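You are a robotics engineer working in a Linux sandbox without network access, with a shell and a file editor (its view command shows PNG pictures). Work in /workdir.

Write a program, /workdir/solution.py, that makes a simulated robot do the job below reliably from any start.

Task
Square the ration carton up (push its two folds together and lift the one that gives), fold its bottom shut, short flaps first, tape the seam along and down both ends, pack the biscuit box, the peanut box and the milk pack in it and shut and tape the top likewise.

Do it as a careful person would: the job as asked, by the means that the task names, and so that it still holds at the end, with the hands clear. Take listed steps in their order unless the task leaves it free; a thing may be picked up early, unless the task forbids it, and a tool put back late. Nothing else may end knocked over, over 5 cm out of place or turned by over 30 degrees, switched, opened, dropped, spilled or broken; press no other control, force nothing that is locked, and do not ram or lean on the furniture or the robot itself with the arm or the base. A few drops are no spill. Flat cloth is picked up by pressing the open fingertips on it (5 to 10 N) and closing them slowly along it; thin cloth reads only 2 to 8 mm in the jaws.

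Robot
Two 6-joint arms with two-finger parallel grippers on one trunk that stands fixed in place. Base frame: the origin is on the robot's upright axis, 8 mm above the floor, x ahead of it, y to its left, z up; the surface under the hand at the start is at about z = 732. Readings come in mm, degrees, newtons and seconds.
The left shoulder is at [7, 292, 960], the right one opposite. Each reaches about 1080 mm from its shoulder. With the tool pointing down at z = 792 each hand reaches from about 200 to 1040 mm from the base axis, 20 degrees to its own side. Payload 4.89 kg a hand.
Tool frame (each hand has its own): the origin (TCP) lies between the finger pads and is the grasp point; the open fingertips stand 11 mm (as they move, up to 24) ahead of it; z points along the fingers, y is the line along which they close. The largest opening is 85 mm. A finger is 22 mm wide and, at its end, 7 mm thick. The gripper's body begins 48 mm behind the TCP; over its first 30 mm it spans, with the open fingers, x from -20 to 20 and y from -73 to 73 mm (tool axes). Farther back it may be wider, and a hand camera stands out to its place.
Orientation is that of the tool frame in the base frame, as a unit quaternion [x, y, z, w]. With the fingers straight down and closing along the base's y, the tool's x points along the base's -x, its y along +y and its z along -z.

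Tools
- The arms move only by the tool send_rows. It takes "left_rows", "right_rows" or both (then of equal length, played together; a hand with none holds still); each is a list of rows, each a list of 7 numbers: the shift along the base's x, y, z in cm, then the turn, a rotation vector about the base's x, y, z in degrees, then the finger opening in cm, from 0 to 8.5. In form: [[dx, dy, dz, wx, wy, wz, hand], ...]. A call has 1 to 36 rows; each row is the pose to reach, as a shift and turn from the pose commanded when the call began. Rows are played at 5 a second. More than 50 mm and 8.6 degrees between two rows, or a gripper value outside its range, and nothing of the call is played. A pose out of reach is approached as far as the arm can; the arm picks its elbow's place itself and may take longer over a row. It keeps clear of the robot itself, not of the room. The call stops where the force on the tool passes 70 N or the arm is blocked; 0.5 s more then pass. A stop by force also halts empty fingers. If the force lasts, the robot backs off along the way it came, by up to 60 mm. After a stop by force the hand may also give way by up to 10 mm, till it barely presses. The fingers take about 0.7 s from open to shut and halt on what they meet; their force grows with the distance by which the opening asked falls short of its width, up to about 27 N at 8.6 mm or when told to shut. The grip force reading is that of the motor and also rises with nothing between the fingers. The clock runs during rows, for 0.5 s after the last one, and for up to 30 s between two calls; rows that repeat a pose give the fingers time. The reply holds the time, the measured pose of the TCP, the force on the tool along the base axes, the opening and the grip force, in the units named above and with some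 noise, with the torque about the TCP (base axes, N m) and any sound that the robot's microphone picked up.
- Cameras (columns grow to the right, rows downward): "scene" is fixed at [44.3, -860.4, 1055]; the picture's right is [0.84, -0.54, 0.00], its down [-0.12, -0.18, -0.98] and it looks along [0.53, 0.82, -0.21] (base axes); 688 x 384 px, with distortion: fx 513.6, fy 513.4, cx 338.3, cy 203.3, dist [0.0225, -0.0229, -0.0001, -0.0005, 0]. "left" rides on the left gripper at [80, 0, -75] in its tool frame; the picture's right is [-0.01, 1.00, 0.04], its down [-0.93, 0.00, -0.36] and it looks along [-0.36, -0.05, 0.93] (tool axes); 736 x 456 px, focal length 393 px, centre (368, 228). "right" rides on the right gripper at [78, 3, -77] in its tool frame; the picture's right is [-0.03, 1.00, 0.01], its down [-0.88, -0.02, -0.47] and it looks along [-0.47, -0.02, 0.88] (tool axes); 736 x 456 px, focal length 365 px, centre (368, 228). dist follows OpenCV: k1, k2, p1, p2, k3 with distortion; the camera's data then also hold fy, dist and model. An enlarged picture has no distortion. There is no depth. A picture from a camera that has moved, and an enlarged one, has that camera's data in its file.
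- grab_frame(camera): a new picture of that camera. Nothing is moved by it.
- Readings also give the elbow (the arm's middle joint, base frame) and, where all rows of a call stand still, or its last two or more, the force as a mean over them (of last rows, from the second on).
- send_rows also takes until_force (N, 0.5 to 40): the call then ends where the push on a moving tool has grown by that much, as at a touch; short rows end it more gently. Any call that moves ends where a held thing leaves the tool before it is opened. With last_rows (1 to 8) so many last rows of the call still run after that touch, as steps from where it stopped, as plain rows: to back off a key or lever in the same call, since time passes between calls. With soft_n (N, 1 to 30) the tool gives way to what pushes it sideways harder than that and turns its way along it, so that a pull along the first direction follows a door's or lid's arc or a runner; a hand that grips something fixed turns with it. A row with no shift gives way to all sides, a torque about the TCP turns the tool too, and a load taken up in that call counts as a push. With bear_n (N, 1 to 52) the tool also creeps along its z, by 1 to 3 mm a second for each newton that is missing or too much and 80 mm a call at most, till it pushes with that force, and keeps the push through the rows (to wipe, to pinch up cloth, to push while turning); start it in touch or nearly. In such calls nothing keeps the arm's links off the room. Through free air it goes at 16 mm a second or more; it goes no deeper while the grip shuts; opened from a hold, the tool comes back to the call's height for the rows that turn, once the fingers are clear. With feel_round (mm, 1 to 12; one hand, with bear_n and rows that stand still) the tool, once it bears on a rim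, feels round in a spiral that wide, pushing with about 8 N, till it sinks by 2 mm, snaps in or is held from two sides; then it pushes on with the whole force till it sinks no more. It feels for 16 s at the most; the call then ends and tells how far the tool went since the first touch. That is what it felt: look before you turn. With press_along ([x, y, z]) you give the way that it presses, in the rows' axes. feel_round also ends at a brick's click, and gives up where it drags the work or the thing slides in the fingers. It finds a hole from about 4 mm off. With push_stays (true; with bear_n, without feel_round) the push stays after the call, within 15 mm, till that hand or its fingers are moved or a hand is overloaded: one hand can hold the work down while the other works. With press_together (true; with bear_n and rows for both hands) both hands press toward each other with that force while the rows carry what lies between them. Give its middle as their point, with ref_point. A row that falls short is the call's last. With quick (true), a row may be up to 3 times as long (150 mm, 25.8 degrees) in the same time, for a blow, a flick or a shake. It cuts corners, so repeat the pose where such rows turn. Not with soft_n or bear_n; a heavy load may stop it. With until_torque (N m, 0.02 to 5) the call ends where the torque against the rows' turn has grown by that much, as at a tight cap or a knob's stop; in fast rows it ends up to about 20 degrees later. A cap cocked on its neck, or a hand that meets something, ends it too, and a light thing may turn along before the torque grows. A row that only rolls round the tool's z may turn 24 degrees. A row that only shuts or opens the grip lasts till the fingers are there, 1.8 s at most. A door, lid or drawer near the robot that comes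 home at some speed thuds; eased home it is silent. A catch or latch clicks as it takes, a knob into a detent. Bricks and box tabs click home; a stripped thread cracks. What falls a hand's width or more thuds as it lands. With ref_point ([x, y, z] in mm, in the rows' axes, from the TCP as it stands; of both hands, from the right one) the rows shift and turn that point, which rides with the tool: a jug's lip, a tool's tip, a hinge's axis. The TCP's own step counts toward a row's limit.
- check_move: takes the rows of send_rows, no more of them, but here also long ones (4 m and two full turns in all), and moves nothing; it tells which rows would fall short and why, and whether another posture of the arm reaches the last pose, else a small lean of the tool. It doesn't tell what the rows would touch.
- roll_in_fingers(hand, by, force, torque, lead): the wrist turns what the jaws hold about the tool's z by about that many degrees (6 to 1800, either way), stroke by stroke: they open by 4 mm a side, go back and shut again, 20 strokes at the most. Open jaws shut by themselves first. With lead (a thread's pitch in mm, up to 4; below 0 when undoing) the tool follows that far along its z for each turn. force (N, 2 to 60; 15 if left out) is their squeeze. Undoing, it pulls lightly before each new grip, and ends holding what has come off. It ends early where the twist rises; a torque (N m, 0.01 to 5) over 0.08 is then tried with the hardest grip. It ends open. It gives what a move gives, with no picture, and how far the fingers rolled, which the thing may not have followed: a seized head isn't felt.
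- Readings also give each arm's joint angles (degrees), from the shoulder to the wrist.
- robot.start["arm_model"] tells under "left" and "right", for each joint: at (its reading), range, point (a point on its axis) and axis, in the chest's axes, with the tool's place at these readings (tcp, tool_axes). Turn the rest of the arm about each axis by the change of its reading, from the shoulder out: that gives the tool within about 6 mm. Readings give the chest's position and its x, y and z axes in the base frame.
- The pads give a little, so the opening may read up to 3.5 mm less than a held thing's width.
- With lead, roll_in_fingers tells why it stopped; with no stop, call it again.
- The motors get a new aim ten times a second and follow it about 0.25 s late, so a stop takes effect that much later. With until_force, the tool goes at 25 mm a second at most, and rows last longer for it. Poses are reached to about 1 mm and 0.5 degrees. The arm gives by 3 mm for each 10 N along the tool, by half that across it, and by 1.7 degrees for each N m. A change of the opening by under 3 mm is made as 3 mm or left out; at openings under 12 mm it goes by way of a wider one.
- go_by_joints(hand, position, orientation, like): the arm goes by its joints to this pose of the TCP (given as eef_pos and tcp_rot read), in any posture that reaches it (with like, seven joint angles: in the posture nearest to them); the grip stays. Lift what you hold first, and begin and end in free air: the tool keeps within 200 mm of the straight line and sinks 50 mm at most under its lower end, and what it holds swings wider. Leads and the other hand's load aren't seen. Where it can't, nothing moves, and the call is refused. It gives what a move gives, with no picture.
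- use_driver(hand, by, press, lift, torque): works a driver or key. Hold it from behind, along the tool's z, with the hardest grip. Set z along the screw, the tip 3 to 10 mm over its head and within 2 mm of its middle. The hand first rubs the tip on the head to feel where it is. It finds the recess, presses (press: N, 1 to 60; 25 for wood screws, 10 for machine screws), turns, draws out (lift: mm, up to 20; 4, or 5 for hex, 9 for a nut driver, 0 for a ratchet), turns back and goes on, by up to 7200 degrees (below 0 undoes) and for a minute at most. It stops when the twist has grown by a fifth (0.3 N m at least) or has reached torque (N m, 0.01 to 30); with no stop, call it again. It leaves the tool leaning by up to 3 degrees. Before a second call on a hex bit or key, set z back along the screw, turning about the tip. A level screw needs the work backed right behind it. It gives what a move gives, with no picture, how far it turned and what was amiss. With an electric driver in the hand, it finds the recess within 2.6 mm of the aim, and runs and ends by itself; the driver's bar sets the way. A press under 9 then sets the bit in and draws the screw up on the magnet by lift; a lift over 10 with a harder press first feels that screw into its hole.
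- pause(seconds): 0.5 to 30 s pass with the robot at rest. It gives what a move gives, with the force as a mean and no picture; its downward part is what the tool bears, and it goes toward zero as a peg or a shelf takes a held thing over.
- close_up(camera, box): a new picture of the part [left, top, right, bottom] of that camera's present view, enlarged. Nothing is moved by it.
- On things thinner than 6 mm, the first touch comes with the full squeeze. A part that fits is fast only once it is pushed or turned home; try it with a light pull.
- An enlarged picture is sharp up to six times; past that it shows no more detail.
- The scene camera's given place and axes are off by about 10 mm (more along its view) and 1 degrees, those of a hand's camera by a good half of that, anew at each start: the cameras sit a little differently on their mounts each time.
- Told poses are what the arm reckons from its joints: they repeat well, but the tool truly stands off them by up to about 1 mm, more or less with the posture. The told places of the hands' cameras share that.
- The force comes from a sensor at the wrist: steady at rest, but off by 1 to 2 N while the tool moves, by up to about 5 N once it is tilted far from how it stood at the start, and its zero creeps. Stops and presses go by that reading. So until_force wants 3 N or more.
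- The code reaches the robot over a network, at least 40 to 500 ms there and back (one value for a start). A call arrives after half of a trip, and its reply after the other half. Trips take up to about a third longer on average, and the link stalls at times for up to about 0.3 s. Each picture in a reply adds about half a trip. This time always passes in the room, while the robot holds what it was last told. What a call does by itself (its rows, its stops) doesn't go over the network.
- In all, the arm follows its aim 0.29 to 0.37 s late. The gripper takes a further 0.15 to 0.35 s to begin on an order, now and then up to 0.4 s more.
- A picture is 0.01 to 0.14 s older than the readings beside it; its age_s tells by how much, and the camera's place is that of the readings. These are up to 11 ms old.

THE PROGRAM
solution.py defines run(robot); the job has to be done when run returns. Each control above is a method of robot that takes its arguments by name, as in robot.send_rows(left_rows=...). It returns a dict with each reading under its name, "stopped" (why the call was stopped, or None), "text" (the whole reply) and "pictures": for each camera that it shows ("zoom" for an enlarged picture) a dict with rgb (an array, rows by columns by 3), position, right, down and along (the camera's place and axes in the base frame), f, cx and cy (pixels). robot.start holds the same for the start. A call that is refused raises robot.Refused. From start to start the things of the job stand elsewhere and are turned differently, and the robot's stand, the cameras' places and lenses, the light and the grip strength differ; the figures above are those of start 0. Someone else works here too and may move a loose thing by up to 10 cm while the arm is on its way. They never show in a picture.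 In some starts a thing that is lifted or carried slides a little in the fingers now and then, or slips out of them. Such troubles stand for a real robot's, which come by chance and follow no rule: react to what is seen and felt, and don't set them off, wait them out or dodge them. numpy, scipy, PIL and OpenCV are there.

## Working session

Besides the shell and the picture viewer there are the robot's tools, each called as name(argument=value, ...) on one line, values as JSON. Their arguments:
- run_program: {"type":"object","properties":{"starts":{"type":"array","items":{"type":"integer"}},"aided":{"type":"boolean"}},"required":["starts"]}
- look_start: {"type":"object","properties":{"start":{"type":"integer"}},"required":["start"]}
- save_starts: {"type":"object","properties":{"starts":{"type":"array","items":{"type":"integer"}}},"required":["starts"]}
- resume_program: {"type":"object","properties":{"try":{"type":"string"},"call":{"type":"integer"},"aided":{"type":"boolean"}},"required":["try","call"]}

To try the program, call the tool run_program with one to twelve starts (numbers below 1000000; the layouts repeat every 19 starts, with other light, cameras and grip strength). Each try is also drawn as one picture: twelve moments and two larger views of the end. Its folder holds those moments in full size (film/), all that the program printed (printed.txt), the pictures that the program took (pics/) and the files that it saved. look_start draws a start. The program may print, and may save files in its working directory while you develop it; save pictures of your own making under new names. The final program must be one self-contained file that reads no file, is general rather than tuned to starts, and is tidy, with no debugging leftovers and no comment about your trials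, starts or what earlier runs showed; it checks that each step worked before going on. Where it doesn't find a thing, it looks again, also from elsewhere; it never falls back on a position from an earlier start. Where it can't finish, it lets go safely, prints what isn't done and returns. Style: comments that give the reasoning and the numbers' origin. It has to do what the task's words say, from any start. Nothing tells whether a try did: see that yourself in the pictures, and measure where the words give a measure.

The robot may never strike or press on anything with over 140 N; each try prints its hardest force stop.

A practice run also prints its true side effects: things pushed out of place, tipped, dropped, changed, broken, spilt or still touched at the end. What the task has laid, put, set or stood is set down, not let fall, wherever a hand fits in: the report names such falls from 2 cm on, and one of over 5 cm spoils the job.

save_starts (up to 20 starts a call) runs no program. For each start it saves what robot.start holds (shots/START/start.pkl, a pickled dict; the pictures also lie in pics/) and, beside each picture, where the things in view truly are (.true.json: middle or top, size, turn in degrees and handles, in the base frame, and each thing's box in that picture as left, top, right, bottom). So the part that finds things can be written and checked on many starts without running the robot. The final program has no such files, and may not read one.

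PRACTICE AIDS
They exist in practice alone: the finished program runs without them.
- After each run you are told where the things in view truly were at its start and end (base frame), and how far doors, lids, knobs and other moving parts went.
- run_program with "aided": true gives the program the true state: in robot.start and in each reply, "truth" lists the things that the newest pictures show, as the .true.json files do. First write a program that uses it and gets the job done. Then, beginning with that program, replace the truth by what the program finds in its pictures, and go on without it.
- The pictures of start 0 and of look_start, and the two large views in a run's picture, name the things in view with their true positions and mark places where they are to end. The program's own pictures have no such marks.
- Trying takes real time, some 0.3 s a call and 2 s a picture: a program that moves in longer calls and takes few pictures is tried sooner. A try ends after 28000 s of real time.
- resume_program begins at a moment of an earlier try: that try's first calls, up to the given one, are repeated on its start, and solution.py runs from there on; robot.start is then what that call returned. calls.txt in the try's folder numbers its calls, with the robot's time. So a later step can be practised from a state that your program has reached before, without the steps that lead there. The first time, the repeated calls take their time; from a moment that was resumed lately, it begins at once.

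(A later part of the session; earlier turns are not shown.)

```bash
cd /workdir && wc -l src/* && cat src/a_geo.py src/b_paths.py
```

```text
  235 src/a_geo.py
  174 src/b_paths.py
  233 src/c_plan.py
  327 src/d_vision.py
  178 src/e_hands.py
  141 src/f_scene.py
  334 src/g_job.py
 1622 total
"""Erect, tape, pack and close the ration carton.

Lengths are in mm, angles in degrees, forces in N. A pose is a 4 x 4 matrix in the base frame
unless said otherwise. The file has five parts: geometry and a model of the arms, the hands'
paths for each step, the planner that picks places where those paths fit, vision, and the job.
"""
import itertools

import cv2
import numpy as np
from scipy import ndimage
from scipy.optimize import least_squares
from scipy.spatial import ConvexHull
from scipy.spatial.transform import Rotation

# ------------------------------------------------------------------------------------- geometry

X, Y, Z = np.eye(3)
HANDS = ("left", "right")
inv = np.linalg.inv
norm = np.linalg.norm


class Trouble(Exception):
    """A step did not come out as it should."""


def sind(angle):
    return np.sin(np.radians(angle))


def cosd(angle):
    return np.cos(np.radians(angle))


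def wrap(angle, period=360):
    return (angle + period / 2) % period - period / 2


def shift(x=0.0, y=0.0, z=0.0):
    pose = np.eye(4)
    pose[:3, 3] = x, y, z
    return pose


def turn(axis, angle=1.0):
    pose = np.eye(4)
    pose[:3, :3] = cv2.Rodrigues(np.radians(np.asarray(axis, float) * angle))[0]
    return pose


def place(x, y, z, yaw):
    return shift(x, y, z) @ turn(Z, yaw)


def yaw_of(pose):
    return np.degrees(np.arctan2(pose[1, 0], pose[0, 0]))


def apply(pose, points):
    """Points carried by one pose or by each of many."""
    return np.asarray(points, float) @ np.swapaxes(pose[..., :3, :3], -1, -2) + pose[..., None, :3, 3]


def difference(a, b):
    """Shift and rotation vector, in base axes, that lead from pose a to pose b."""
    return b[:3, 3] - a[:3, 3], Rotation.from_matrix(b[:3, :3] @ a[:3, :3].T).as_rotvec(degrees=True)


def blend(a, b, part):
    step, spin = difference(a, b)
    pose = turn(spin, part) @ a
    pose[:3, 3] = a[:3, 3] + part * step
    return pose


def refine(path, mm, degrees):
    """Fill in a path of pose tuples so that no step is longer than given; the first is left out."""
    fine = []
    for here, there in zip(path, path[1:]):
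        sizes = [max(norm(s) / mm, norm(r) / degrees) for s, r in map(difference, here, there)]
        count = max(1, int(np.ceil(max(sizes) - 1e-6)))
        fine += [[blend(a, b, (k + 1) / count) for a, b in zip(here, there)] for k in range(count)]
    return fine


def past_corner(a, b):
    return np.hypot(np.maximum(a, 0), np.maximum(b, 0)) + np.minimum(np.maximum(a, b), 0)


class Block:
    """A cuboid of that size standing on the origin of its pose; its upright edges may be rounded."""

    def __init__(self, pose, size, rounding=0.0):
        self.pose, self.size, self.rounding = pose, np.asarray(size, float), rounding

    def distance(self, points):
        x, y, z = np.moveaxis(abs((points - self.pose[:3, 3]) @ self.pose[:3, :3] - self.size * Z / 2) - self.size / 2, -1, 0)
        return past_corner(past_corner(x + self.rounding, y + self.rounding) - self.rounding, z)

    def corners(self):
        return apply(self.pose, self.size * list(itertools.product((-.5, .5), (-.5, .5), (0, 1))))


# ----------------------------------------------------------------------------------- the things

# The carton is a standard slotted case; the creases hinge at the board's inner face.
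LENGTH, WIDTH, HEIGHT, BOARD, FLAP = 210.0, 140.0, 114.5, 3.5, 71.0
END, SIDE = LENGTH / 2 + BOARD, WIDTH / 2 + BOARD       # from its middle to the walls' outer faces
CREASE = 55.5                                           # from its middle to a long flap's crease
SHORT_DROP = 4.0                                        # the short flaps hinge that much lower
SPAN = CREASE + FLAP                                    # from its middle to the open flaps' edges
RIM_INVERTED, RIM_UPRIGHT = SPAN + CREASE, HEIGHT / 2 + CREASE      # upper creases over the table
# The flat's frame lies under the middle of its lower long wall, x toward the fold that gives,
# y toward the top flaps. A standing carton's frame lies under its middle, x along the seam.
FLAT_MIDDLE = shift(WIDTH / 2)
FLAT_SIZE = (LENGTH + WIDTH, 2 * SPAN, 11.0)

# The tape gun's frame: on the side plate that it lies on, x toward the nose.
ROLL, ROLL_RADIUS, HUB_RADIUS, ROLL_TOP = (36.0, 9.5), 54.5, 38.0, 54.0
ROLLER, ROLLER_RADIUS, TAPE_WIDTH = (141.0, -50.0, 28.0), 12.5, 48.0
HANDLE, HANDLE_SIZE = shift(-87, -18, 13), (127.0, 21.0, 30.0)
GUN_BALLS = np.array([[36, 9, 28, 58], [95, -22, 28, 34], [135, -44, 28, 29], [-132, -18, 28, 22]], float)

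# The leaflet is an A3 sheet on a stand; its frame lies under the middle of its lower edge, x to its back.
LEAFLET_WIDTH, LEAFLET_HEIGHT, LEAFLET_LEAN = 420.0, 297.0, 27.0


def gun_blocks(pose):
    return [Block(pose @ shift(*ROLL), (110, 110, 58), 55), Block(pose @ place(108, -26, 0, -35), (104, 56, 54), 20),
            Block(pose @ HANDLE, HANDLE_SIZE)]


def leaflet_blocks(pose):
    return [Block(pose @ turn(Y, LEAFLET_LEAN) @ shift(60), (120, LEAFLET_WIDTH, LEAFLET_HEIGHT))]


def outline(length, width, z=0.0, count=6):
    """Points round a level rectangle."""
    ring = np.array([[1, 1], [-1, 1], [-1, -1], [1, -1], [1, 1]]) * [length / 2, width / 2]
    points = np.concatenate([np.linspace(a, b, count, endpoint=False) for a, b in zip(ring, ring[1:])])
    return np.c_[points, np.full(len(points), z)]


# ------------------------------------------------------------------------------------- the arms

# Link lengths and places are those of robot.start["arm_model"]; the radii wrap the visible shells.
UPPER_ARM, FOREARM, WRIST_SIDE, WRIST_LINK, WRIST_TO_TCP = 425.0, 392.0, 134.0, 100.0, 242.0
ARM_BASE = {"left": np.array([60.0, 420.0, 960.0]), "right": np.array([60.0, -420.0, 960.0])}
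UPPER_BALLS, FORE_BALLS, ARM_BALLS = 8, 19, 27          # where each part ends in an arm's list of balls
OPEN, SHUT = 85.0, 0.0
PAD = 11.0                                              # half a finger's width


def tip_ahead(opening):
    """How far the fingertips stand ahead of the TCP; the linkage draws them back as it opens."""
    return np.interp(opening, (0, 22, 45, 65, 85), (24.2, 24, 22, 18, 11))


def hand_balls(opening):
    """Gripper, camera and plug block as balls (x, y, z, radius) in the tool's frame."""
    wide = opening / OPEN
    jaw = [(opening / 2 + 2, tip_ahead(opening) - 8, 9), (opening / 2 + 6, -6, 12),
           (20 + 37 * wide, -32, 18), (42 + 13 * wide, -62, 20)]
    body = [(0, 0, -75, 30), (0, 0, -120, 40), (0, 0, -165, 40), (79, 0, -92, 20), (-38, 0, -97, 24)]
    return np.array([(0, s * y, z, r) for y, z, r in jaw for s in (1, -1)] + body, float)


def ball_gap(a, a_radii, b, b_radii):
    square = (a * a).sum(2)[:, :, None] + (b * b).sum(2)[:, None] - 2 * a @ b.transpose(0, 2, 1)
    return (np.sqrt(np.maximum(square, 0)) - a_radii[:, None] - b_radii).min((1, 2))


def arm_balls(hand, poses, tool):
    """Solve the elbow-up posture along one path or several. Returns, for one pose after the other, the balls of
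    arm and tool and what is left to the joints' ends and to the robot's own body, a degree counting as 3 mm."""
    def dot(a, b):
        return (a * b).sum(1)

    side, base = (1 if hand == "left" else -1), ARM_BASE[hand]
    length, poses = poses.shape[-3], poses.reshape(-1, 4, 4)
    x, z = poses[:, :3, 0], poses[:, :3, 2]
    wrist = poses[:, :3, 3] - WRIST_TO_TCP * z
    out = wrist - base
    pan = np.arctan2(out[:, 1], out[:, 0]) + side * np.arcsin(np.minimum(1, WRIST_SIDE / norm(out[:, :2], axis=1)))
    ahead = np.stack([np.cos(pan), np.sin(pan), 0 * pan], 1)
    across = np.cross(Z, ahead)
    link = np.cross(z, across)
    link /= norm(link, axis=1, keepdims=True) + 1e-9
    knuckle = wrist - WRIST_LINK * link
    far, high = dot(knuckle - base, ahead), knuckle[:, 2] - base[2]
    stretch = np.hypot(far, high)
    bend = np.arccos(np.clip((stretch ** 2 - UPPER_ARM ** 2 - FOREARM ** 2) / (2 * UPPER_ARM * FOREARM), -1, 1))
    lift = np.arctan2(far, high) - np.arctan2(FOREARM * np.sin(bend), UPPER_ARM + FOREARM * np.cos(bend))
    elbow = base + UPPER_ARM * (ahead * np.sin(lift)[:, None] + Z * np.cos(lift)[:, None])
    pitch = np.degrees(lift + bend + np.arctan2(link[:, 2], dot(link, ahead)))
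    swing = np.degrees(np.arccos(abs(dot(z, across)).clip(0, 1)))
    roll = np.degrees(np.unwrap(np.arctan2(dot(x, np.cross(link, z)), -dot(x, link)).reshape(-1, length))).ravel()

    inner, cuff = -side * 138 * across, knuckle + side * 127 * across
    links = [(base + inner, elbow + inner, 55, 8), (elbow + inner / 2, elbow, 55, 2), (elbow, cuff, 42, 9),
             (cuff, knuckle, 44, 4), (knuckle, wrist, 44, 3), (wrist - 45 * z, wrist, 42, 1)]
    balls = np.concatenate([np.linspace(a, b, n, axis=1) for a, b, _, n in links] + [apply(poses, tool[:, :3])], 1)
    radii = np.concatenate([[r] * n for _, _, r, n in links] + [tool[:, 3]])

    # The body: a mast behind the middle, the bench under both arms, and the arm's own foot.
    mast = norm(balls[..., :2] - (-20, 0), axis=2) - 35
    bench = np.maximum(balls[..., 0] - 175, balls[..., 2] - 800)
    foot = np.maximum(norm(balls[..., :2] - base[:2], axis=2) - 75, balls[..., 2] - 1030)
    foot[:, :FORE_BALLS] = np.inf
    spare = [800 - stretch, stretch - 152, 3 * (swing - 18), 3 * (172 - abs(roll)), 3 * (165 - abs(pitch - 103)),
             (np.minimum.reduce([mast, bench, foot]) - radii).min(1),
             ball_gap(balls[:, :UPPER_BALLS], radii[:UPPER_BALLS], balls[:, ARM_BALLS:], radii[ARM_BALLS:])]
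    return balls, radii, np.min(spare, 0)


def clearance(poses, tools, blocks, table, moving=HANDS):
    """The least room, in mm, at each posture of one path or several. poses and tools are dicts by hand; a hand that is
    not moving only counts as being in the other's way."""
    spare, arms = [], []
    for hand in poses:
        balls, radii, own = arm_balls(hand, np.asarray(poses[hand]), tools[hand])
        arms.append((balls, radii))
        if hand in moving:
            low, low_radii = balls[:, FORE_BALLS - 3:], radii[FORE_BALLS - 3:]
            spare += [own, (balls[:, :ARM_BALLS, 2] - radii[:ARM_BALLS]).min(1) - table]
            spare += [(block.distance(low) - low_radii).min(1) for block in blocks]
    if len(arms) == 2:
        (a, ra), (b, rb) = arms
        # The controller keeps about 20 mm round the links; the two grippers may come closer.
        ra, rb = (r + 15 * (np.arange(len(r)) < ARM_BALLS) for r in (ra, rb))
        spare.append(ball_gap(a, ra, b, rb))
    return np.min(spare, 0).reshape(np.shape(poses[hand])[:-2])


# ------------------------------------------------------------------------------------ the paths
# Each path is a list of (left pose, right pose) in the frame of the flat or of the standing carton.

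def finger(x, y, z, azimuth, tilt, opening=SHUT, edge=-PAD):
    """The pose with one edge of the fingertips at a point. The camera faces that azimuth and the wrist
    leans toward it, so edge -PAD leads in a push and edge +PAD is the lowest."""
    return place(x, y, z, azimuth) @ turn(Y, tilt) @ turn(X, 180) @ shift(-edge, 0, -tip_ahead(opening))


def mirrored(pose):
    """The right hand's pose, and the left one's opposite it."""
    return [turn(Z, 180) @ pose, pose]


def drag_grip(axis, tilt):
    """Two fingertips on the flat, far enough apart to turn it against the table's friction."""
    return FLAT_MIDDLE @ turn(Z, axis) @ np.array(mirrored(finger(100, 0, 2 * BOARD, 0, tilt, edge=PAD)))


def fold_grip(push, height=0.0):
    """The fingers' edges at the flat's two folds. Flat faces would clamp both layers and lock it; an
    edge low on the fold that stays and one high on the fold that gives make it buckle open."""
    return [finger(-LENGTH / 2 + push, 0, 3 + height, 180, 6), finger(LENGTH / 2 + WIDTH - push, 0, 9 + height, 0, 15)]


def opened_to(angle):
    """The fingers in both folds with the short walls at that angle. The push that starts the opening
    fades out; past square the lower fold rises too, so that the hands stay apart."""
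    push = np.interp(angle, (5, 10, 20, 30, 50, 90), (9, 7, 4, 2, 0, -1))
    low_tilt, high_tilt = np.interp(angle, (55, 88), (6, 27)), np.interp(angle, (45, 85), (15, 30))
    rock = max(np.degrees((2 * PAD * sind(low_tilt) - 2.3) / LENGTH), angle - 88)
    pivot = np.array([LENGTH / 2, 0, 3.3])
    low = pivot + LENGTH * (Z * sind(rock) - X * cosd(rock))
    high = pivot + WIDTH * (X * cosd(angle - rock) + Z * sind(angle - rock))
    inward = push * (high - low) / norm(high - low)
    return [finger(*(low + inward), 180, low_tilt), finger(*(high - inward), 0, high_tilt)]


def off_folds():
    """Straight out of the folds: back along the arc the fingers would drag the carton with them."""
    return [[finger(-118, 0, 12, 180, 27), finger(125, 0, 150, 0, 30)],
            [finger(-135, 0, 30, 180, 30), finger(150, 0, 155, 0, 30)],
            [finger(-140, 0, 130, 180, 30), finger(150, 0, 190, 0, 30)]]


SQUEEZE_OPENING = 70.0      # four fingertips that far apart carry the carton's weight without twisting


def quarter_turn(half, profile, way, lean, tilt):
    """Squeeze two opposite walls, half from the middle along x, and roll the carton by 90 degrees about x
    in that way (1 or -1). profile holds its corners (y, z) round the walls' middle; lean shifts the
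    wrists' sweep. Returns the parts: approach, squeeze, carry, set down, let go."""
    def hands(angle, gap, air):
        height = max(-(y * sind(way * angle) + z * cosd(way * angle)) for y, z in profile) + air
        frame = shift(z=height) @ turn(X, way * (angle - 45) + lean)
        return [frame @ pose for pose in mirrored(finger(half + gap, 0, 0, 0, tilt, SQUEEZE_OPENING))]

    grip = -4                                           # the arms' give makes about 12 N of this
    return ([hands(0, 25, 70), hands(0, 22, 0)], [hands(0, grip, 0)],
            [hands(angle, grip, 14) for angle in range(0, 91, 10)], [hands(90, grip, 0.5)],
            [hands(90, 6, 0.5), hands(90, 22, 3), hands(90, 30, 70)])


TUBE_PROFILE = list(itertools.product((-SPAN, SPAN), (-SIDE, SIDE)))


def turn_over_parts(second, way, lean, tilt):
    """One of the two quarter turns, end over end and held by the long walls, that bring the top up."""
    lying = itertools.product((way * SPAN, -way * HEIGHT / 2), (-END, END))
    inverted = itertools.product((-END, END), (-SPAN, HEIGHT / 2))
    return [turn(Z, 90) @ np.array(part) for part in quarter_turn(SIDE, list(lying if second else inverted), way, lean, tilt)]


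def flap_pinch(azimuth, roll, tilt):
    """One hand's grip on the upright flap at that azimuth of the inverted carton."""
    out = (SIDE if azimuth % 180 else END) - BOARD / 2
    return turn(Z, azimuth) @ finger(out, 0, 2 * SPAN - 30, roll, tilt, edge=0)


def on_flap(wall, crease, angle, tilt):
    """A finger pushing the flap at +x inward to that angle from upright. On a flap that leans outward
    it follows the free edge; after that it bears 55 mm from the crease, for a light push."""
    radius, hinge = 55, wall - BOARD / 2
    if angle < 0:
        return finger(hinge + 2 - FLAP * sind(angle), 0, crease + FLAP * cosd(angle) + radius - FLAP, 0, tilt)
    edge = -PAD
    if angle + tilt > 90:       # now the finger's other edge bears; it slides outward to keep clear of the wall
        edge, radius = PAD, np.interp(angle, (100, 145), (radius - 2 * PAD, 48))
    return finger(hinge - radius * sind(angle) + BOARD / 2 * cosd(angle), 0,
                  crease + radius * cosd(angle) + BOARD / 2 * sind(angle), 0, min(tilt, 166 - angle), edge=edge)


def short_flaps_at(rim, angle, swap, left_tilt, right_tilt):
    return [turn(Z, azimuth + 180 * swap) @ on_flap(END, rim - SHORT_DROP, angle, tilt)
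            for azimuth, tilt in ((180, left_tilt), (0, right_tilt))]


def long_flaps_at(rim, angle, tilt):
    return mirrored(turn(Z, 90) @ on_flap(SIDE, rim, angle, tilt))


def spread_at(angle, tilt):
    """Both long top flaps pushed outward from inside."""
    radius = 58
    return mirrored(finger(0, SIDE - BOARD / 2 + radius * sind(angle) - BOARD / 2 * cosd(angle),
                           RIM_UPRIGHT + radius * cosd(angle) + BOARD / 2 * sind(angle), 90, tilt, edge=PAD))


def goods_grip(size, azimuth, pitch, offset):
    """The tool's pose in the frame of a box or pack. The wrist pitches away from the camera, so that
    camera and plug block both fit between the carton's long walls; a tall pack is taken a little deeper."""
    return turn(Z, azimuth) @ shift(offset, 0, size[2] - (8 if size[2] > 60 else -1)) @ turn(Y, -pitch) @ turn(X, 180)


def goods_slot(end, azimuth):
    """Where a thing is let go in the carton: in the middle (end 0), or crosswise at an end (1 or -1). The
    knuckles keep the tool 70 mm from an end wall, so there it leans inward and the box is set down on an edge."""
    lean = 13 * end
    return shift(55 * end, 0, BOARD + abs(end) * (SHORT_DROP + 5)) @ turn(Y, -lean) @ turn(Z, azimuth)


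def top_of(rim):
    """Height of the shut long flaps' outer face."""
    return rim + 2.5


def straddle(rim, along, azimuth, tilt, depth=0.0):
    """The open left hand with one finger on each long flap."""
    return finger(along, 0, top_of(rim) - depth, azimuth, tilt, OPEN, PAD)


def steady(rim, along, tilt, depth=0.0):
    """The open left hand on its own flap, beside the tape, to hold the carton against the roller."""
    return finger(along, -50, top_of(rim) - depth, -90, tilt, OPEN, PAD)


def gun_grip(slant):
    """The tool's pose in the gun's frame: across the handle, the wrist slanted toward the butt. The grip
    is as near to the heavy roll as the fingers, and the camera behind the butt, allow."""
    return shift(np.interp(slant, (30, 45), (-48, -61)), HANDLE[1, 3], ROLLER[2]) @ turn(Y, 180 - slant) @ shift(z=-12)


def gun_at(along, height, elevation):
    """The upright gun with its roller's axis over the seam. It runs toward +x and its handle rises
    from there by the elevation."""
    return shift(along, 0, height) @ turn(Y, 180 - elevation) @ turn(X, -90) @ shift(*np.negative(ROLLER))


TAB = 54.0                  # how far down each end wall the roller goes; the leaflet shows about half way
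AT_WALL = END + ROLLER_RADIUS
ROLLING = ROLLER_RADIUS - 3.5   # with its axis sent that near to the card, the roller bears with about 4 N
LAST_WALL, CUT = 44.0, 52.0     # elevations: the blade just clears the last wall, and it bites
HANDOVER = -20.0            # where the roller waits, with enough tape down to hold both flaps


def tape_start(rim, elevation):
    """The gun's way from over the seam to the foot of the strip."""
    top = top_of(rim)
    return [gun_at(HANDOVER - 10, top + 70, elevation), gun_at(HANDOVER - 10, top + 24, elevation),
            gun_at(-AT_WALL - 14, top + 28, elevation), gun_at(-AT_WALL - 14, top - TAB, elevation)]


def round_corner(rim, end, first, last):
    """The gun's way over the far (-1) or the near (1) top edge, from one elevation to another."""
    return [gun_at(end * END + ROLLING * sind(angle), top_of(rim) + ROLLING * cosd(angle), elevation)
            for angle, elevation in np.linspace((45 * end - 45, first), (45 * end + 45, last), 7)]


def tape_end(rim):
    """The gun's way off the carton after the cut."""
    top = top_of(rim)
    return [gun_at(AT_WALL + 16, top - TAB + 4, CUT), gun_at(AT_WALL + 16, top + 20, 62), gun_at(AT_WALL, top + 70, 75)]
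```

```bash
cd /workdir && cat src/c_plan.py
```

```text
# ---------------------------------------------------------------------------------- the planner

ENOUGH = 35.0               # more room than this is no better


def tool_with(opening, load=None, balls=None):
    """A hand's balls, with those of a load whose pose in the tool's frame is given."""
    if load is None:
        return hand_balls(opening)
    return np.vstack([hand_balls(opening), np.c_[apply(load, balls[:, :3]), balls[:, 3]]])


class Step:
    """The ways to do one step, the preferred values of each option first. path(*option) gives a few
    key postures."""

    def __init__(self, path, choices, tools):
        self.options = list(itertools.product(*choices))
        self.cost = np.array([sum(ranks) for ranks in itertools.product(*(range(len(c)) for c in choices))])
        self.paths = np.array([path(*option) for option in self.options])
        self.tools = tools

    def best(self, frame, blocks):
        """The room that the best way leaves with the work at that frame, and that way."""
        poses = frame @ self.paths
        room = clearance({hand: poses[:, :, k] for k, hand in enumerate(self.tools)}, self.tools, blocks, frame[2, 3])
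        room = np.minimum(room.min(1), ENOUGH)
        pick = np.argmax(room - self.cost)
        return room[pick], self.options[pick]


def both(opening):
    return {hand: hand_balls(opening) for hand in HANDS}


def erecting_steps(order):
    """order is 1 where the fold that gives lies at the right hand, else -1."""
    def squaring(aside):
        return shift(y=aside) @ np.array([fold_grip(-9), opened_to(50), opened_to(90), opened_to(135), *off_folds()])[:, ::order]

    def standing_up(lean, tilt):
        return np.concatenate(quarter_turn(END, TUBE_PROFILE, -1, lean, tilt))[[1, 3, 7, 12, 15, 16], ::order]

    return {"square": Step(squaring, [(0, 15, -15, 30, -30)], both(SHUT)),
            "stand": Step(standing_up, [(0, 10, -10, 20, -20), (35, 45)], both(SQUEEZE_OPENING))}


def closing_steps():
    rims = (RIM_INVERTED, RIM_UPRIGHT)

    def short(*option):
        return [shift(z=air) @ np.array(short_flaps_at(rim, angle, *option))
                for rim in rims for angle, air in ((-15, 40), (90, 0), (130, 0))]

    def long(tilt):
        return [long_flaps_at(RIM_INVERTED, -20, tilt), long_flaps_at(RIM_INVERTED, 90, tilt),
                long_flaps_at(RIM_UPRIGHT, -75, tilt), long_flaps_at(RIM_UPRIGHT, 90, tilt)]

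    def over(*option):
        return np.concatenate([np.concatenate(turn_over_parts(k, *option))[[0, 1, 4, 7, 10, 12, 15, 16]] for k in (0, 1)])

    return {"over": Step(over, [(1, -1), (0, 12, -12, 24, -24), (33, 45)], both(SQUEEZE_OPENING)),
            "short": Step(short, [(0, 1), (15, 28, 2, -10), (15, 28, 2, -10)], both(SHUT)),
            "long": Step(long, [(24, 34)], both(SHUT)),
            "spread": Step(lambda tilt: [spread_at(-25, tilt), spread_at(90, tilt)], [(12, 20, 28)], both(SHUT))}


def taping_steps(slant):
    grip = gun_grip(slant)
    tools = {"left": hand_balls(OPEN), "right": tool_with(HANDLE_SIZE[1], inv(grip), GUN_BALLS)}

    def first(along, azimuth, tilt, elevation):
        return [[straddle(rim, along, azimuth, tilt), gun @ grip] for rim in (RIM_INVERTED, RIM_UPRIGHT)
                for gun in tape_start(rim, elevation)[2:] + [gun_at(HANDOVER, top_of(rim) + 12, elevation)]]

    def second(along, tilt):
        return [[steady(rim, along, tilt), gun @ grip] for rim in (RIM_INVERTED, RIM_UPRIGHT)
                for gun in (gun_at(AT_WALL, rim, LAST_WALL), gun_at(AT_WALL, rim - TAB, LAST_WALL), tape_end(rim)[0])]

    return {"tape end": Step(second, [(-40, -10), (35, 20, 45)], tools),
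            "tape start": Step(first, [(80, 55), (0, -20, -35), (28, 18, 36), (80, 72, 90)], tools)}


class Slide:
    """The way to slide a thing with that rim over the table: straight, or round a corner."""
    DETOURS = np.array(list(itertools.product((0, -20, 20, -45, 45), (0, -20, 20, -45, 45), (0.5, 0.15))))

    def __init__(self, start, rim, period):
        self.start, self.rim, self.period = start, rim, period

    def best(self, frame, blocks):
        """As for a step; the way is a list of poses. Gliding past a thing takes 20 mm less room than
        working beside it."""
        first = np.array([*self.start[:2, 3], yaw_of(self.start)])
        change = np.array([*(frame - self.start)[:2, 3], wrap(yaw_of(frame) - first[2], self.period)])
        if abs(change).max() < 1:
            return ENOUGH, []
        vias = first + self.DETOURS[:, 2:] * change + self.DETOURS * (1, 1, 0)
        ways = np.hstack([np.linspace(first, vias, 4, axis=1)[:, 1:], np.linspace(vias, first + change, 6, axis=1)[:, 1:]])
        x, y, yaw = np.moveaxis(ways[..., None], 2, 0)
        flat = x + 1j * y + np.exp(1j * np.radians(yaw)) * (self.rim @ (1, 1j, 0))
        points = np.stack([flat.real, flat.imag, 0 * flat.real + frame[2, 3] + self.rim[:, 2]], -1)
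        room = np.minimum(20 + np.min([block.distance(points).min((1, 2)) for block in blocks], 0), ENOUGH)
        pick = np.argmax(room - norm(self.DETOURS[:, :2], axis=1) / 15)
        return room[pick], [place(x, y, frame[2, 3], yaw) for x, y, yaw in (first, vias[pick], first + change)]


class Bench:
    """What is known of the table: its height, and that it reaches under all that was found on it."""

    def __init__(self, height, points):
        self.height = height
        self.sides = ConvexHull(np.asarray(points)[:, :2]).equations

    def room(self, points):
        """Enough where all the points are on the table, and fast less where they may hang over."""
        return ENOUGH - 3 * max(0, (points[:, :2] @ self.sides[:, :2].T + self.sides[:, 2]).max())


def room_among(blocks, points):
    return min(block.distance(points).min() for block in blocks)


def choose(candidates, steps, blocks):
    """Of (frame, cost, room for the carton) pick the one whose tightest step has the most room for its cost.
    Returns that room, the frame and the way to do each step."""
    best, worth, names = (-np.inf, None, None), -np.inf, list(steps)
    for frame, cost, room in sorted(candidates, key=lambda c: c[1] - c[2]):
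        ways = {}
        for name in list(names):
            if room - cost <= worth:
                break
            spare, ways[name] = steps[name].best(frame, blocks)
            room = min(room, spare)
            if room - cost <= worth and name != "slide":    # this step will likely rule out the next one too
                names.insert(0, names.pop(names.index(name)))
        if room - cost > worth:
            best, worth = (room, frame, ways), room - cost
    return best


def plan_erecting(bench, flat, order, blocks):
    """Where to square the carton and stand it up: where it lies, or after a short drag."""
    middle, rim = flat @ FLAT_MIDDLE, apply(FLAT_MIDDLE, outline(*FLAT_SIZE, count=20))
    candidates = [(flat, 0, ENOUGH)]
    for dx, dy, off in itertools.product(range(-100, 201, 20), range(-120, 121, 20), range(-30, 31, 10)):
        there = place(middle[0, 3] + dx, middle[1, 3] + dy, bench.height, off - 90 * order) @ inv(FLAT_MIDDLE)
        # The flaps may hang over the table's edge; the wall that the carton will rest on may not.
        room = min(bench.room(apply(there, np.vstack([outline(LENGTH, 2 * SIDE), (LENGTH / 2 + WIDTH, 0, 0)]))),
                   20 + room_among(blocks, apply(there, rim)))
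        if room > 10:
            candidates.append((there, 6 + np.hypot(dx, dy) / 50 + abs(wrap(yaw_of(there) - yaw_of(flat))) / 30, room))
    return choose(candidates, {**erecting_steps(order), "slide": Slide(flat, rim, 360)}, blocks)


def gun_lift(gun, slant):
    """The right hand's poses over the lying gun's handle and on it."""
    grip = gun @ gun_grip(slant)
    return [shift(z=75) @ grip, grip]


def gun_raising(gun, grip, blocks):
    """The right hand's path that stands the gun on its nose, as steeply as there is room for. Held level
    in the air, the heavy roll would twist the handle between the pads."""
    nose = shift(ROLLER[0] + ROLLER_RADIUS)
    path = np.array([gun @ nose @ shift(z=angle / 8) @ turn(Y, angle) @ inv(nose) @ grip for angle in range(0, 81, 8)])
    room = np.minimum(*clearance({"right": [path, shift(z=40) @ path]}, {"right": hand_balls(HANDLE_SIZE[1])}, blocks, gun[2, 3]))
    count = max(1, np.argmin(np.append(room >= min(room[0], 12), False)))
    return [*path[:count], shift(z=40) @ path[count - 1]]


def plan_work(bench, carton, gun, goods, blocks):
    """One place and turn of the carton at which it can be shut, taped, turned over and filled, and
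    the slant of the grip on the gun. A steep slant gives the pads the longest hold on the handle."""
    rim, candidates = outline(2 * END, 2 * SIDE, 20, count=12), []
    for x, y, yaw in itertools.product(range(360, 841, 24), range(-360, 61, 24), range(160, 261, 10)):
        there = place(x, y, bench.height, yaw)
        room = bench.room(apply(there, rim))
        if room > 0:
            # Its flaps swing out as it turns over, and the gripper has to get at the goods beside it.
            room = min(room, room_among(blocks, apply(there, np.vstack([rim, outline(340, 2 * SIDE, 150)]))),
                       Block(there, (2 * END, 2 * SIDE + 30, 100)).distance(goods).min() - 55)
        if room > 0:
            candidates.append((there, norm(there[:3, 3] - carton[:3, 3]) / 80, room))
    steps, best = {**closing_steps(), "slide": Slide(carton, rim, 180)}, (-np.inf, None, None, None)
    for slant in (45, 30, 15, 0):
        reach = 10 + clearance({"right": gun_lift(gun, slant)}, {"right": hand_balls(50)}, [], bench.height).min()
        if reach > best[0] and best[0] < 10:
            room, frame, ways = choose(candidates, {**taping_steps(slant), **steps}, blocks)
            if min(room, reach) > best[0] + 2:
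                best = (min(room, reach), frame, ways, slant)
    return best


def plan_drag(route, blocks):
    """The two hands' grip, in the flat's frame, for sliding it along a route."""
    moves = inv(route[0]) @ np.array(route)
    step = Step(lambda *option: moves[:, None] @ drag_grip(*option), [(0, 25, -25, 180, 155, 205, 50, -50), (25, 35)], both(SHUT))
    return drag_grip(*step.best(route[0], blocks)[1])


def best_hand(path, choices, opening, frame, blocks):
    """Which hand does a step alone, the other one being parked: the room, the hand and the way."""
    results = []
    for hand in HANDS:
        step = Step(lambda *option: np.array(path(*option))[:, None], choices, {hand: hand_balls(opening)})
        room, way = step.best(frame, blocks)
        results.append((room, hand, way))
    return max(results, key=lambda result: result[0] + 5 * (result[1] == "left"))


def plan_pinch(route, blocks):
    """The hand and its grip on a flap for sliding the standing carton along a route."""
    moves = inv(route[0]) @ np.array([pose for pose, in refine([[pose] for pose in route[:1] + route], 60, 20)])
    _, hand, way = best_hand(lambda *option: moves @ flap_pinch(*option), [(90, 270, 0, 180), (90, -90), (0, 25, -25)],
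                             40, route[0], blocks)
    return hand, flap_pinch(*way)


def plan_packing(pose, size, end, carton, blocks):
    """For one of the goods: the room, the hand, its grip in the thing's frame and its pose in the carton."""
    def in_carton(azimuth, pitch, offset, side):
        return goods_slot(end, side - azimuth) @ goods_grip(size, azimuth, pitch, offset)

    def path(*option):
        taking, placing = inv(carton) @ pose @ goods_grip(size, *option[:3]), in_carton(*option)
        return [taking, shift(z=60) @ taking, shift(z=130) @ taking, shift(z=215) @ placing]

    choices = [(0, 180), (14,), (8,)] if end else [(0, 180, 90, 270), (0, 15, 28), (0,)]
    room, hand, way = best_hand(path, choices + [(90, -90)], size[1 if end else 0] + 14, carton, blocks)
    return room, hand, goods_grip(size, *way[:3]), in_carton(*way)
```

```bash
cd /workdir && cat src/e_hands.py
```

```text
# ------------------------------------------------------------------------------------ the hands

def sight(target, azimuth, tilt, distance, roll):
    """The tool's pose with its camera at that azimuth, tilt and distance from a target. The target lies
    20 degrees off the tool's axis, in the part of the picture that the fingers leave free."""
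    return (place(*target, azimuth) @ turn(Y, tilt) @ turn(Z, roll - azimuth) @ turn(X, 180) @ shift(z=-distance)
            @ turn(Y, 20) @ shift(-79, 0, 76))


GIVE = 0.25                 # mm a newton: between the arm's stated give along the tool and across it
PARKED = {"left": finger(430, 330, 1090, 180, 0), "right": finger(400, -620, 1090, 180, 0)}


class Hands:
    """Both arms: the poses commanded, moves along paths and round obstacles, and pictures."""

    def __init__(self, robot):
        self.robot, self.reading = robot, robot.start
        self.aim = {hand: self.pose(hand) for hand in HANDS}
        self.opening = {hand: min(OPEN, self.width(hand)) for hand in HANDS}
        self.load = {hand: np.zeros((0, 4)) for hand in HANDS}      # what a hand holds, as balls in its frame
        self.cameras = {hand: Camera() for hand in HANDS}
        self.heard = []

    def pose(self, hand):
        pose = shift(*self.reading[hand + "_eef_pos"])
        pose[:3, :3] = Rotation.from_quat(self.reading[hand + "_tcp_rot"]).as_matrix()
        return pose

    def force(self, hand):
        return np.array(self.reading[hand + "_ft_force"], float)

    def width(self, hand):
        return self.reading[hand + "_gripper_width"]

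    def tool(self, hand, opening=None):
        return np.vstack([hand_balls(self.width(hand) if opening is None else opening), self.load[hand]])

    def balls(self, hand):
        centres, radii, _ = arm_balls(hand, self.pose(hand)[None], hand_balls(self.width(hand)))
        return np.c_[centres[0], radii]

    def note(self, reply):
        self.reading = {**self.reading, **reply}
        self.heard += reply.get("heard", "").replace(",", " ").split()
        return reply

    def wait(self, seconds):
        self.note(self.robot.pause(seconds=seconds))

    def view(self, hand):
        picture = self.note(self.robot.grab_frame(camera=hand))["pictures"][hand]
        return View(self.cameras[hand], picture, np.vstack([self.balls(each) for each in HANDS]))

    def move(self, who, path, speed=220.0, spin=40.0, hold=0, opening=None, **options):
        """Follow a path: poses for one hand, or tuples of poses for a tuple of hands. Speeds are per second
        and hold counts rows at the end. Tells whether a touch, asked for by until_force, ended it."""
        hands, path = ((who,), [[pose] for pose in path]) if who in HANDS else (who, list(path))
        if opening is not None:
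            self.opening.update(dict.fromkeys(hands, float(np.clip(opening, SHUT, OPEN))))
        steps = refine([[self.aim[hand] for hand in hands]] + path, speed / 5, spin / 5)
        steps += steps[-1:] * hold
        for first in range(0, len(steps), 36):
            part, meant = steps[first:first + 36], dict(self.aim)
            rows = {hand + "_rows": [[*(step / 10).tolist(), *twist.tolist(), self.opening[hand] / 10]
                                     for step, twist in (difference(self.aim[hand], poses[k]) for poses in part)]
                    for k, hand in enumerate(hands)}
            try:
                reply = self.note(self.robot.send_rows(**rows, **options))
            except self.robot.Refused as refusal:
                raise Trouble(f"a move was refused ({refusal})") from None
            meant.update(zip(hands, part[-1]))
            # A stop or a pose out of reach leaves the command where the tool is.
            short = "out of reach" in reply["text"] or "would meet" in reply["text"]
            let_go = bool(reply["stopped"]) and "left the tool" in reply["text"]
            loose = HANDS if let_go else hands if reply["stopped"] or short else ()
            self.aim = {hand: self.pose(hand) if hand in loose else meant[hand] for hand in HANDS}
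            if let_go:
                return self.carry_on(hands, meant, steps[first:], speed, spin, options)
            if reply["stopped"] and "until_force" in options:
                return True
            if reply["stopped"]:
                raise Trouble(f"a move was stopped ({reply['stopped']})")
            if short and max(norm(self.aim[hand][:3, 3] - meant[hand][:3, 3]) for hand in hands) > 12:
                raise Trouble("an arm did not reach its pose")
        return False

    def carry_on(self, hands, meant, steps, speed, spin, options):
        """Open fingers that leave the card count as losing a held thing, which halts both arms."""
        if any(len(self.load[hand]) for hand in hands):
            raise Trouble("the load slipped from the fingers")
        for hand in set(HANDS) - set(hands):
            self.move(hand, [meant[hand]], speed=40)
        reached = np.argmin([norm(poses[0][:3, 3] - self.aim[hands[0]][:3, 3]) for poses in steps[:36]])
        return self.move(hands, steps[reached:], speed, spin, **options)

    def touch(self, hand, beyond, force=4.0):
        """Go toward a pose till the hand meets something, and tell whether it did."""
        return self.move(hand, [beyond], speed=15, spin=10, hold=1, until_force=force)

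    def press(self, hand, path, force, direction, speed=40):
        """Follow a path while bearing on a surface. The command creeps along as far as the hand went and
        the arm gave."""
        self.move(hand, path, speed, hold=5, bear_n=force, press_along=direction.tolist())
        creep = (self.pose(hand) - self.aim[hand])[:3, 3] @ direction + GIVE * force
        self.aim[hand] = shift(*creep * direction) @ self.aim[hand]

    def grip(self, who, opening):
        hands = (who,) if who in HANDS else who
        if any(abs(self.opening[hand] - opening) > 0.1 for hand in hands):
            self.move(hands, [[self.aim[hand] for hand in hands]], hold=2, opening=opening)

    def routes(self, start, goal):
        """Ways from one posture to another, the plainest first: straight, over the top, one hand after
        the other, and by way of the parking poses or of poses scattered round the straight way."""
        def raised(poses, height):
            return [shift(z=height * (norm(a - b) > 1)) @ pose for pose, a, b in zip(poses, start, goal)]

        yield [start, goal]
        parked, scatter = [PARKED[hand] for hand in HANDS], np.random.default_rng(0)
        for height in (50, 120, 220):
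            yield [start, raised(start, height), raised(goal, height), goal]
        for height in (0, 60, 160):
            up, over = raised(start, height), raised(goal, height)
            for via in ([up[0], over[1]], [over[0], up[1]]):
                yield [start, up, via, over, goal]
        for attempt in range(240):
            up, over = raised(start, scatter.uniform(0, 160)), raised(goal, scatter.uniform(0, 160))
            via = []
            for a, b, rest in zip(up, over, parked):
                pose = blend(blend(a, b, scatter.uniform()), rest, min(1, scatter.uniform(0, 1.5)))
                pose = shift(*scatter.normal(0, attempt / 2, 3)) @ pose @ turn(scatter.normal(0, attempt / 8, 3))
                via.append(pose if norm(a - b) > 1 else a)
            yield [start, up, via, over, goal]

    def travel(self, goals, blocks, table, opening=None, spin=42.0):
        """Go through free air to the poses given by hand; the other hand stays as it is."""
        hands = tuple(hand for hand in HANDS if hand in goals)
        start = [self.aim[hand] for hand in HANDS]
        goal = [goals.get(hand, self.aim[hand]) for hand in HANDS]
        tools = {hand: self.tool(hand, max(self.width(hand), (opening or 0) * (hand in goals))) for hand in HANDS}

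        def room(postures):
            return clearance(dict(zip(HANDS, np.swapaxes(postures, 0, 1))), tools, blocks, table, hands)

        # Ask for 20 mm all the way, but near its ends for no more than they have themselves.
        ends, best = room([start, goal]), (-np.inf, None)
        for route in self.routes(start, goal):
            postures = refine(route, 20, 6)
            count = np.arange(len(postures))
            wanted = np.minimum.reduce([ends[0] + 2 * count, ends[1] + 2 * count[::-1], 0 * count + 20])
            spare = (room(postures) - wanted).min()
            if spare > best[0] + 1:
                best = (spare, route)
            if spare > -4:
                break
        if best[0] < -25:
            raise Trouble("there is no free way for the arms")
        self.move(hands, [[pose for hand, pose in zip(HANDS, poses) if hand in goals] for poses in best[1][1:]],
                  spin=spin, hold=1, opening=opening)
        # In free air the reading is the better guide, so the next move takes out what error is left.
        self.aim.update({hand: self.pose(hand) for hand in hands})

    def viewpoint(self, hand, target, wish, other, blocks, table):
        """The pose nearest to the wish (azimuth, tilt, distance, roll) that the arm can take, with the
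        other hand at its pose and nothing in the line of sight."""
        changes = np.array(list(itertools.product((0, -25, 25, -60, 60), (0, -12, 12, -25, 25), (0, -60, 70, 150),
                                                  (0, -30, 30, -65, 65, -110, 110))))
        poses = np.array([sight(target, *values) for values in wish + changes])
        both_poses = {each: (poses if each == hand else np.broadcast_to(other, poses.shape))[:, None] for each in HANDS}
        room = clearance(both_poses, {each: self.tool(each, OPEN) for each in HANDS}, blocks, table, (hand,))[:, 0]
        rays = np.linspace(apply(poses, [(79, 0, -76)])[:, 0], target, 16, axis=1)
        for block in blocks:
            if block.distance(np.asarray(target)) > 0:
                room = np.minimum(room, np.maximum(15 + block.distance(rays[:, :-1]).min(1), 8))
        return poses[np.argmax(np.minimum(room, 30) - abs(changes) @ (0.08, 0.15, 0.03, 0.04))]
```

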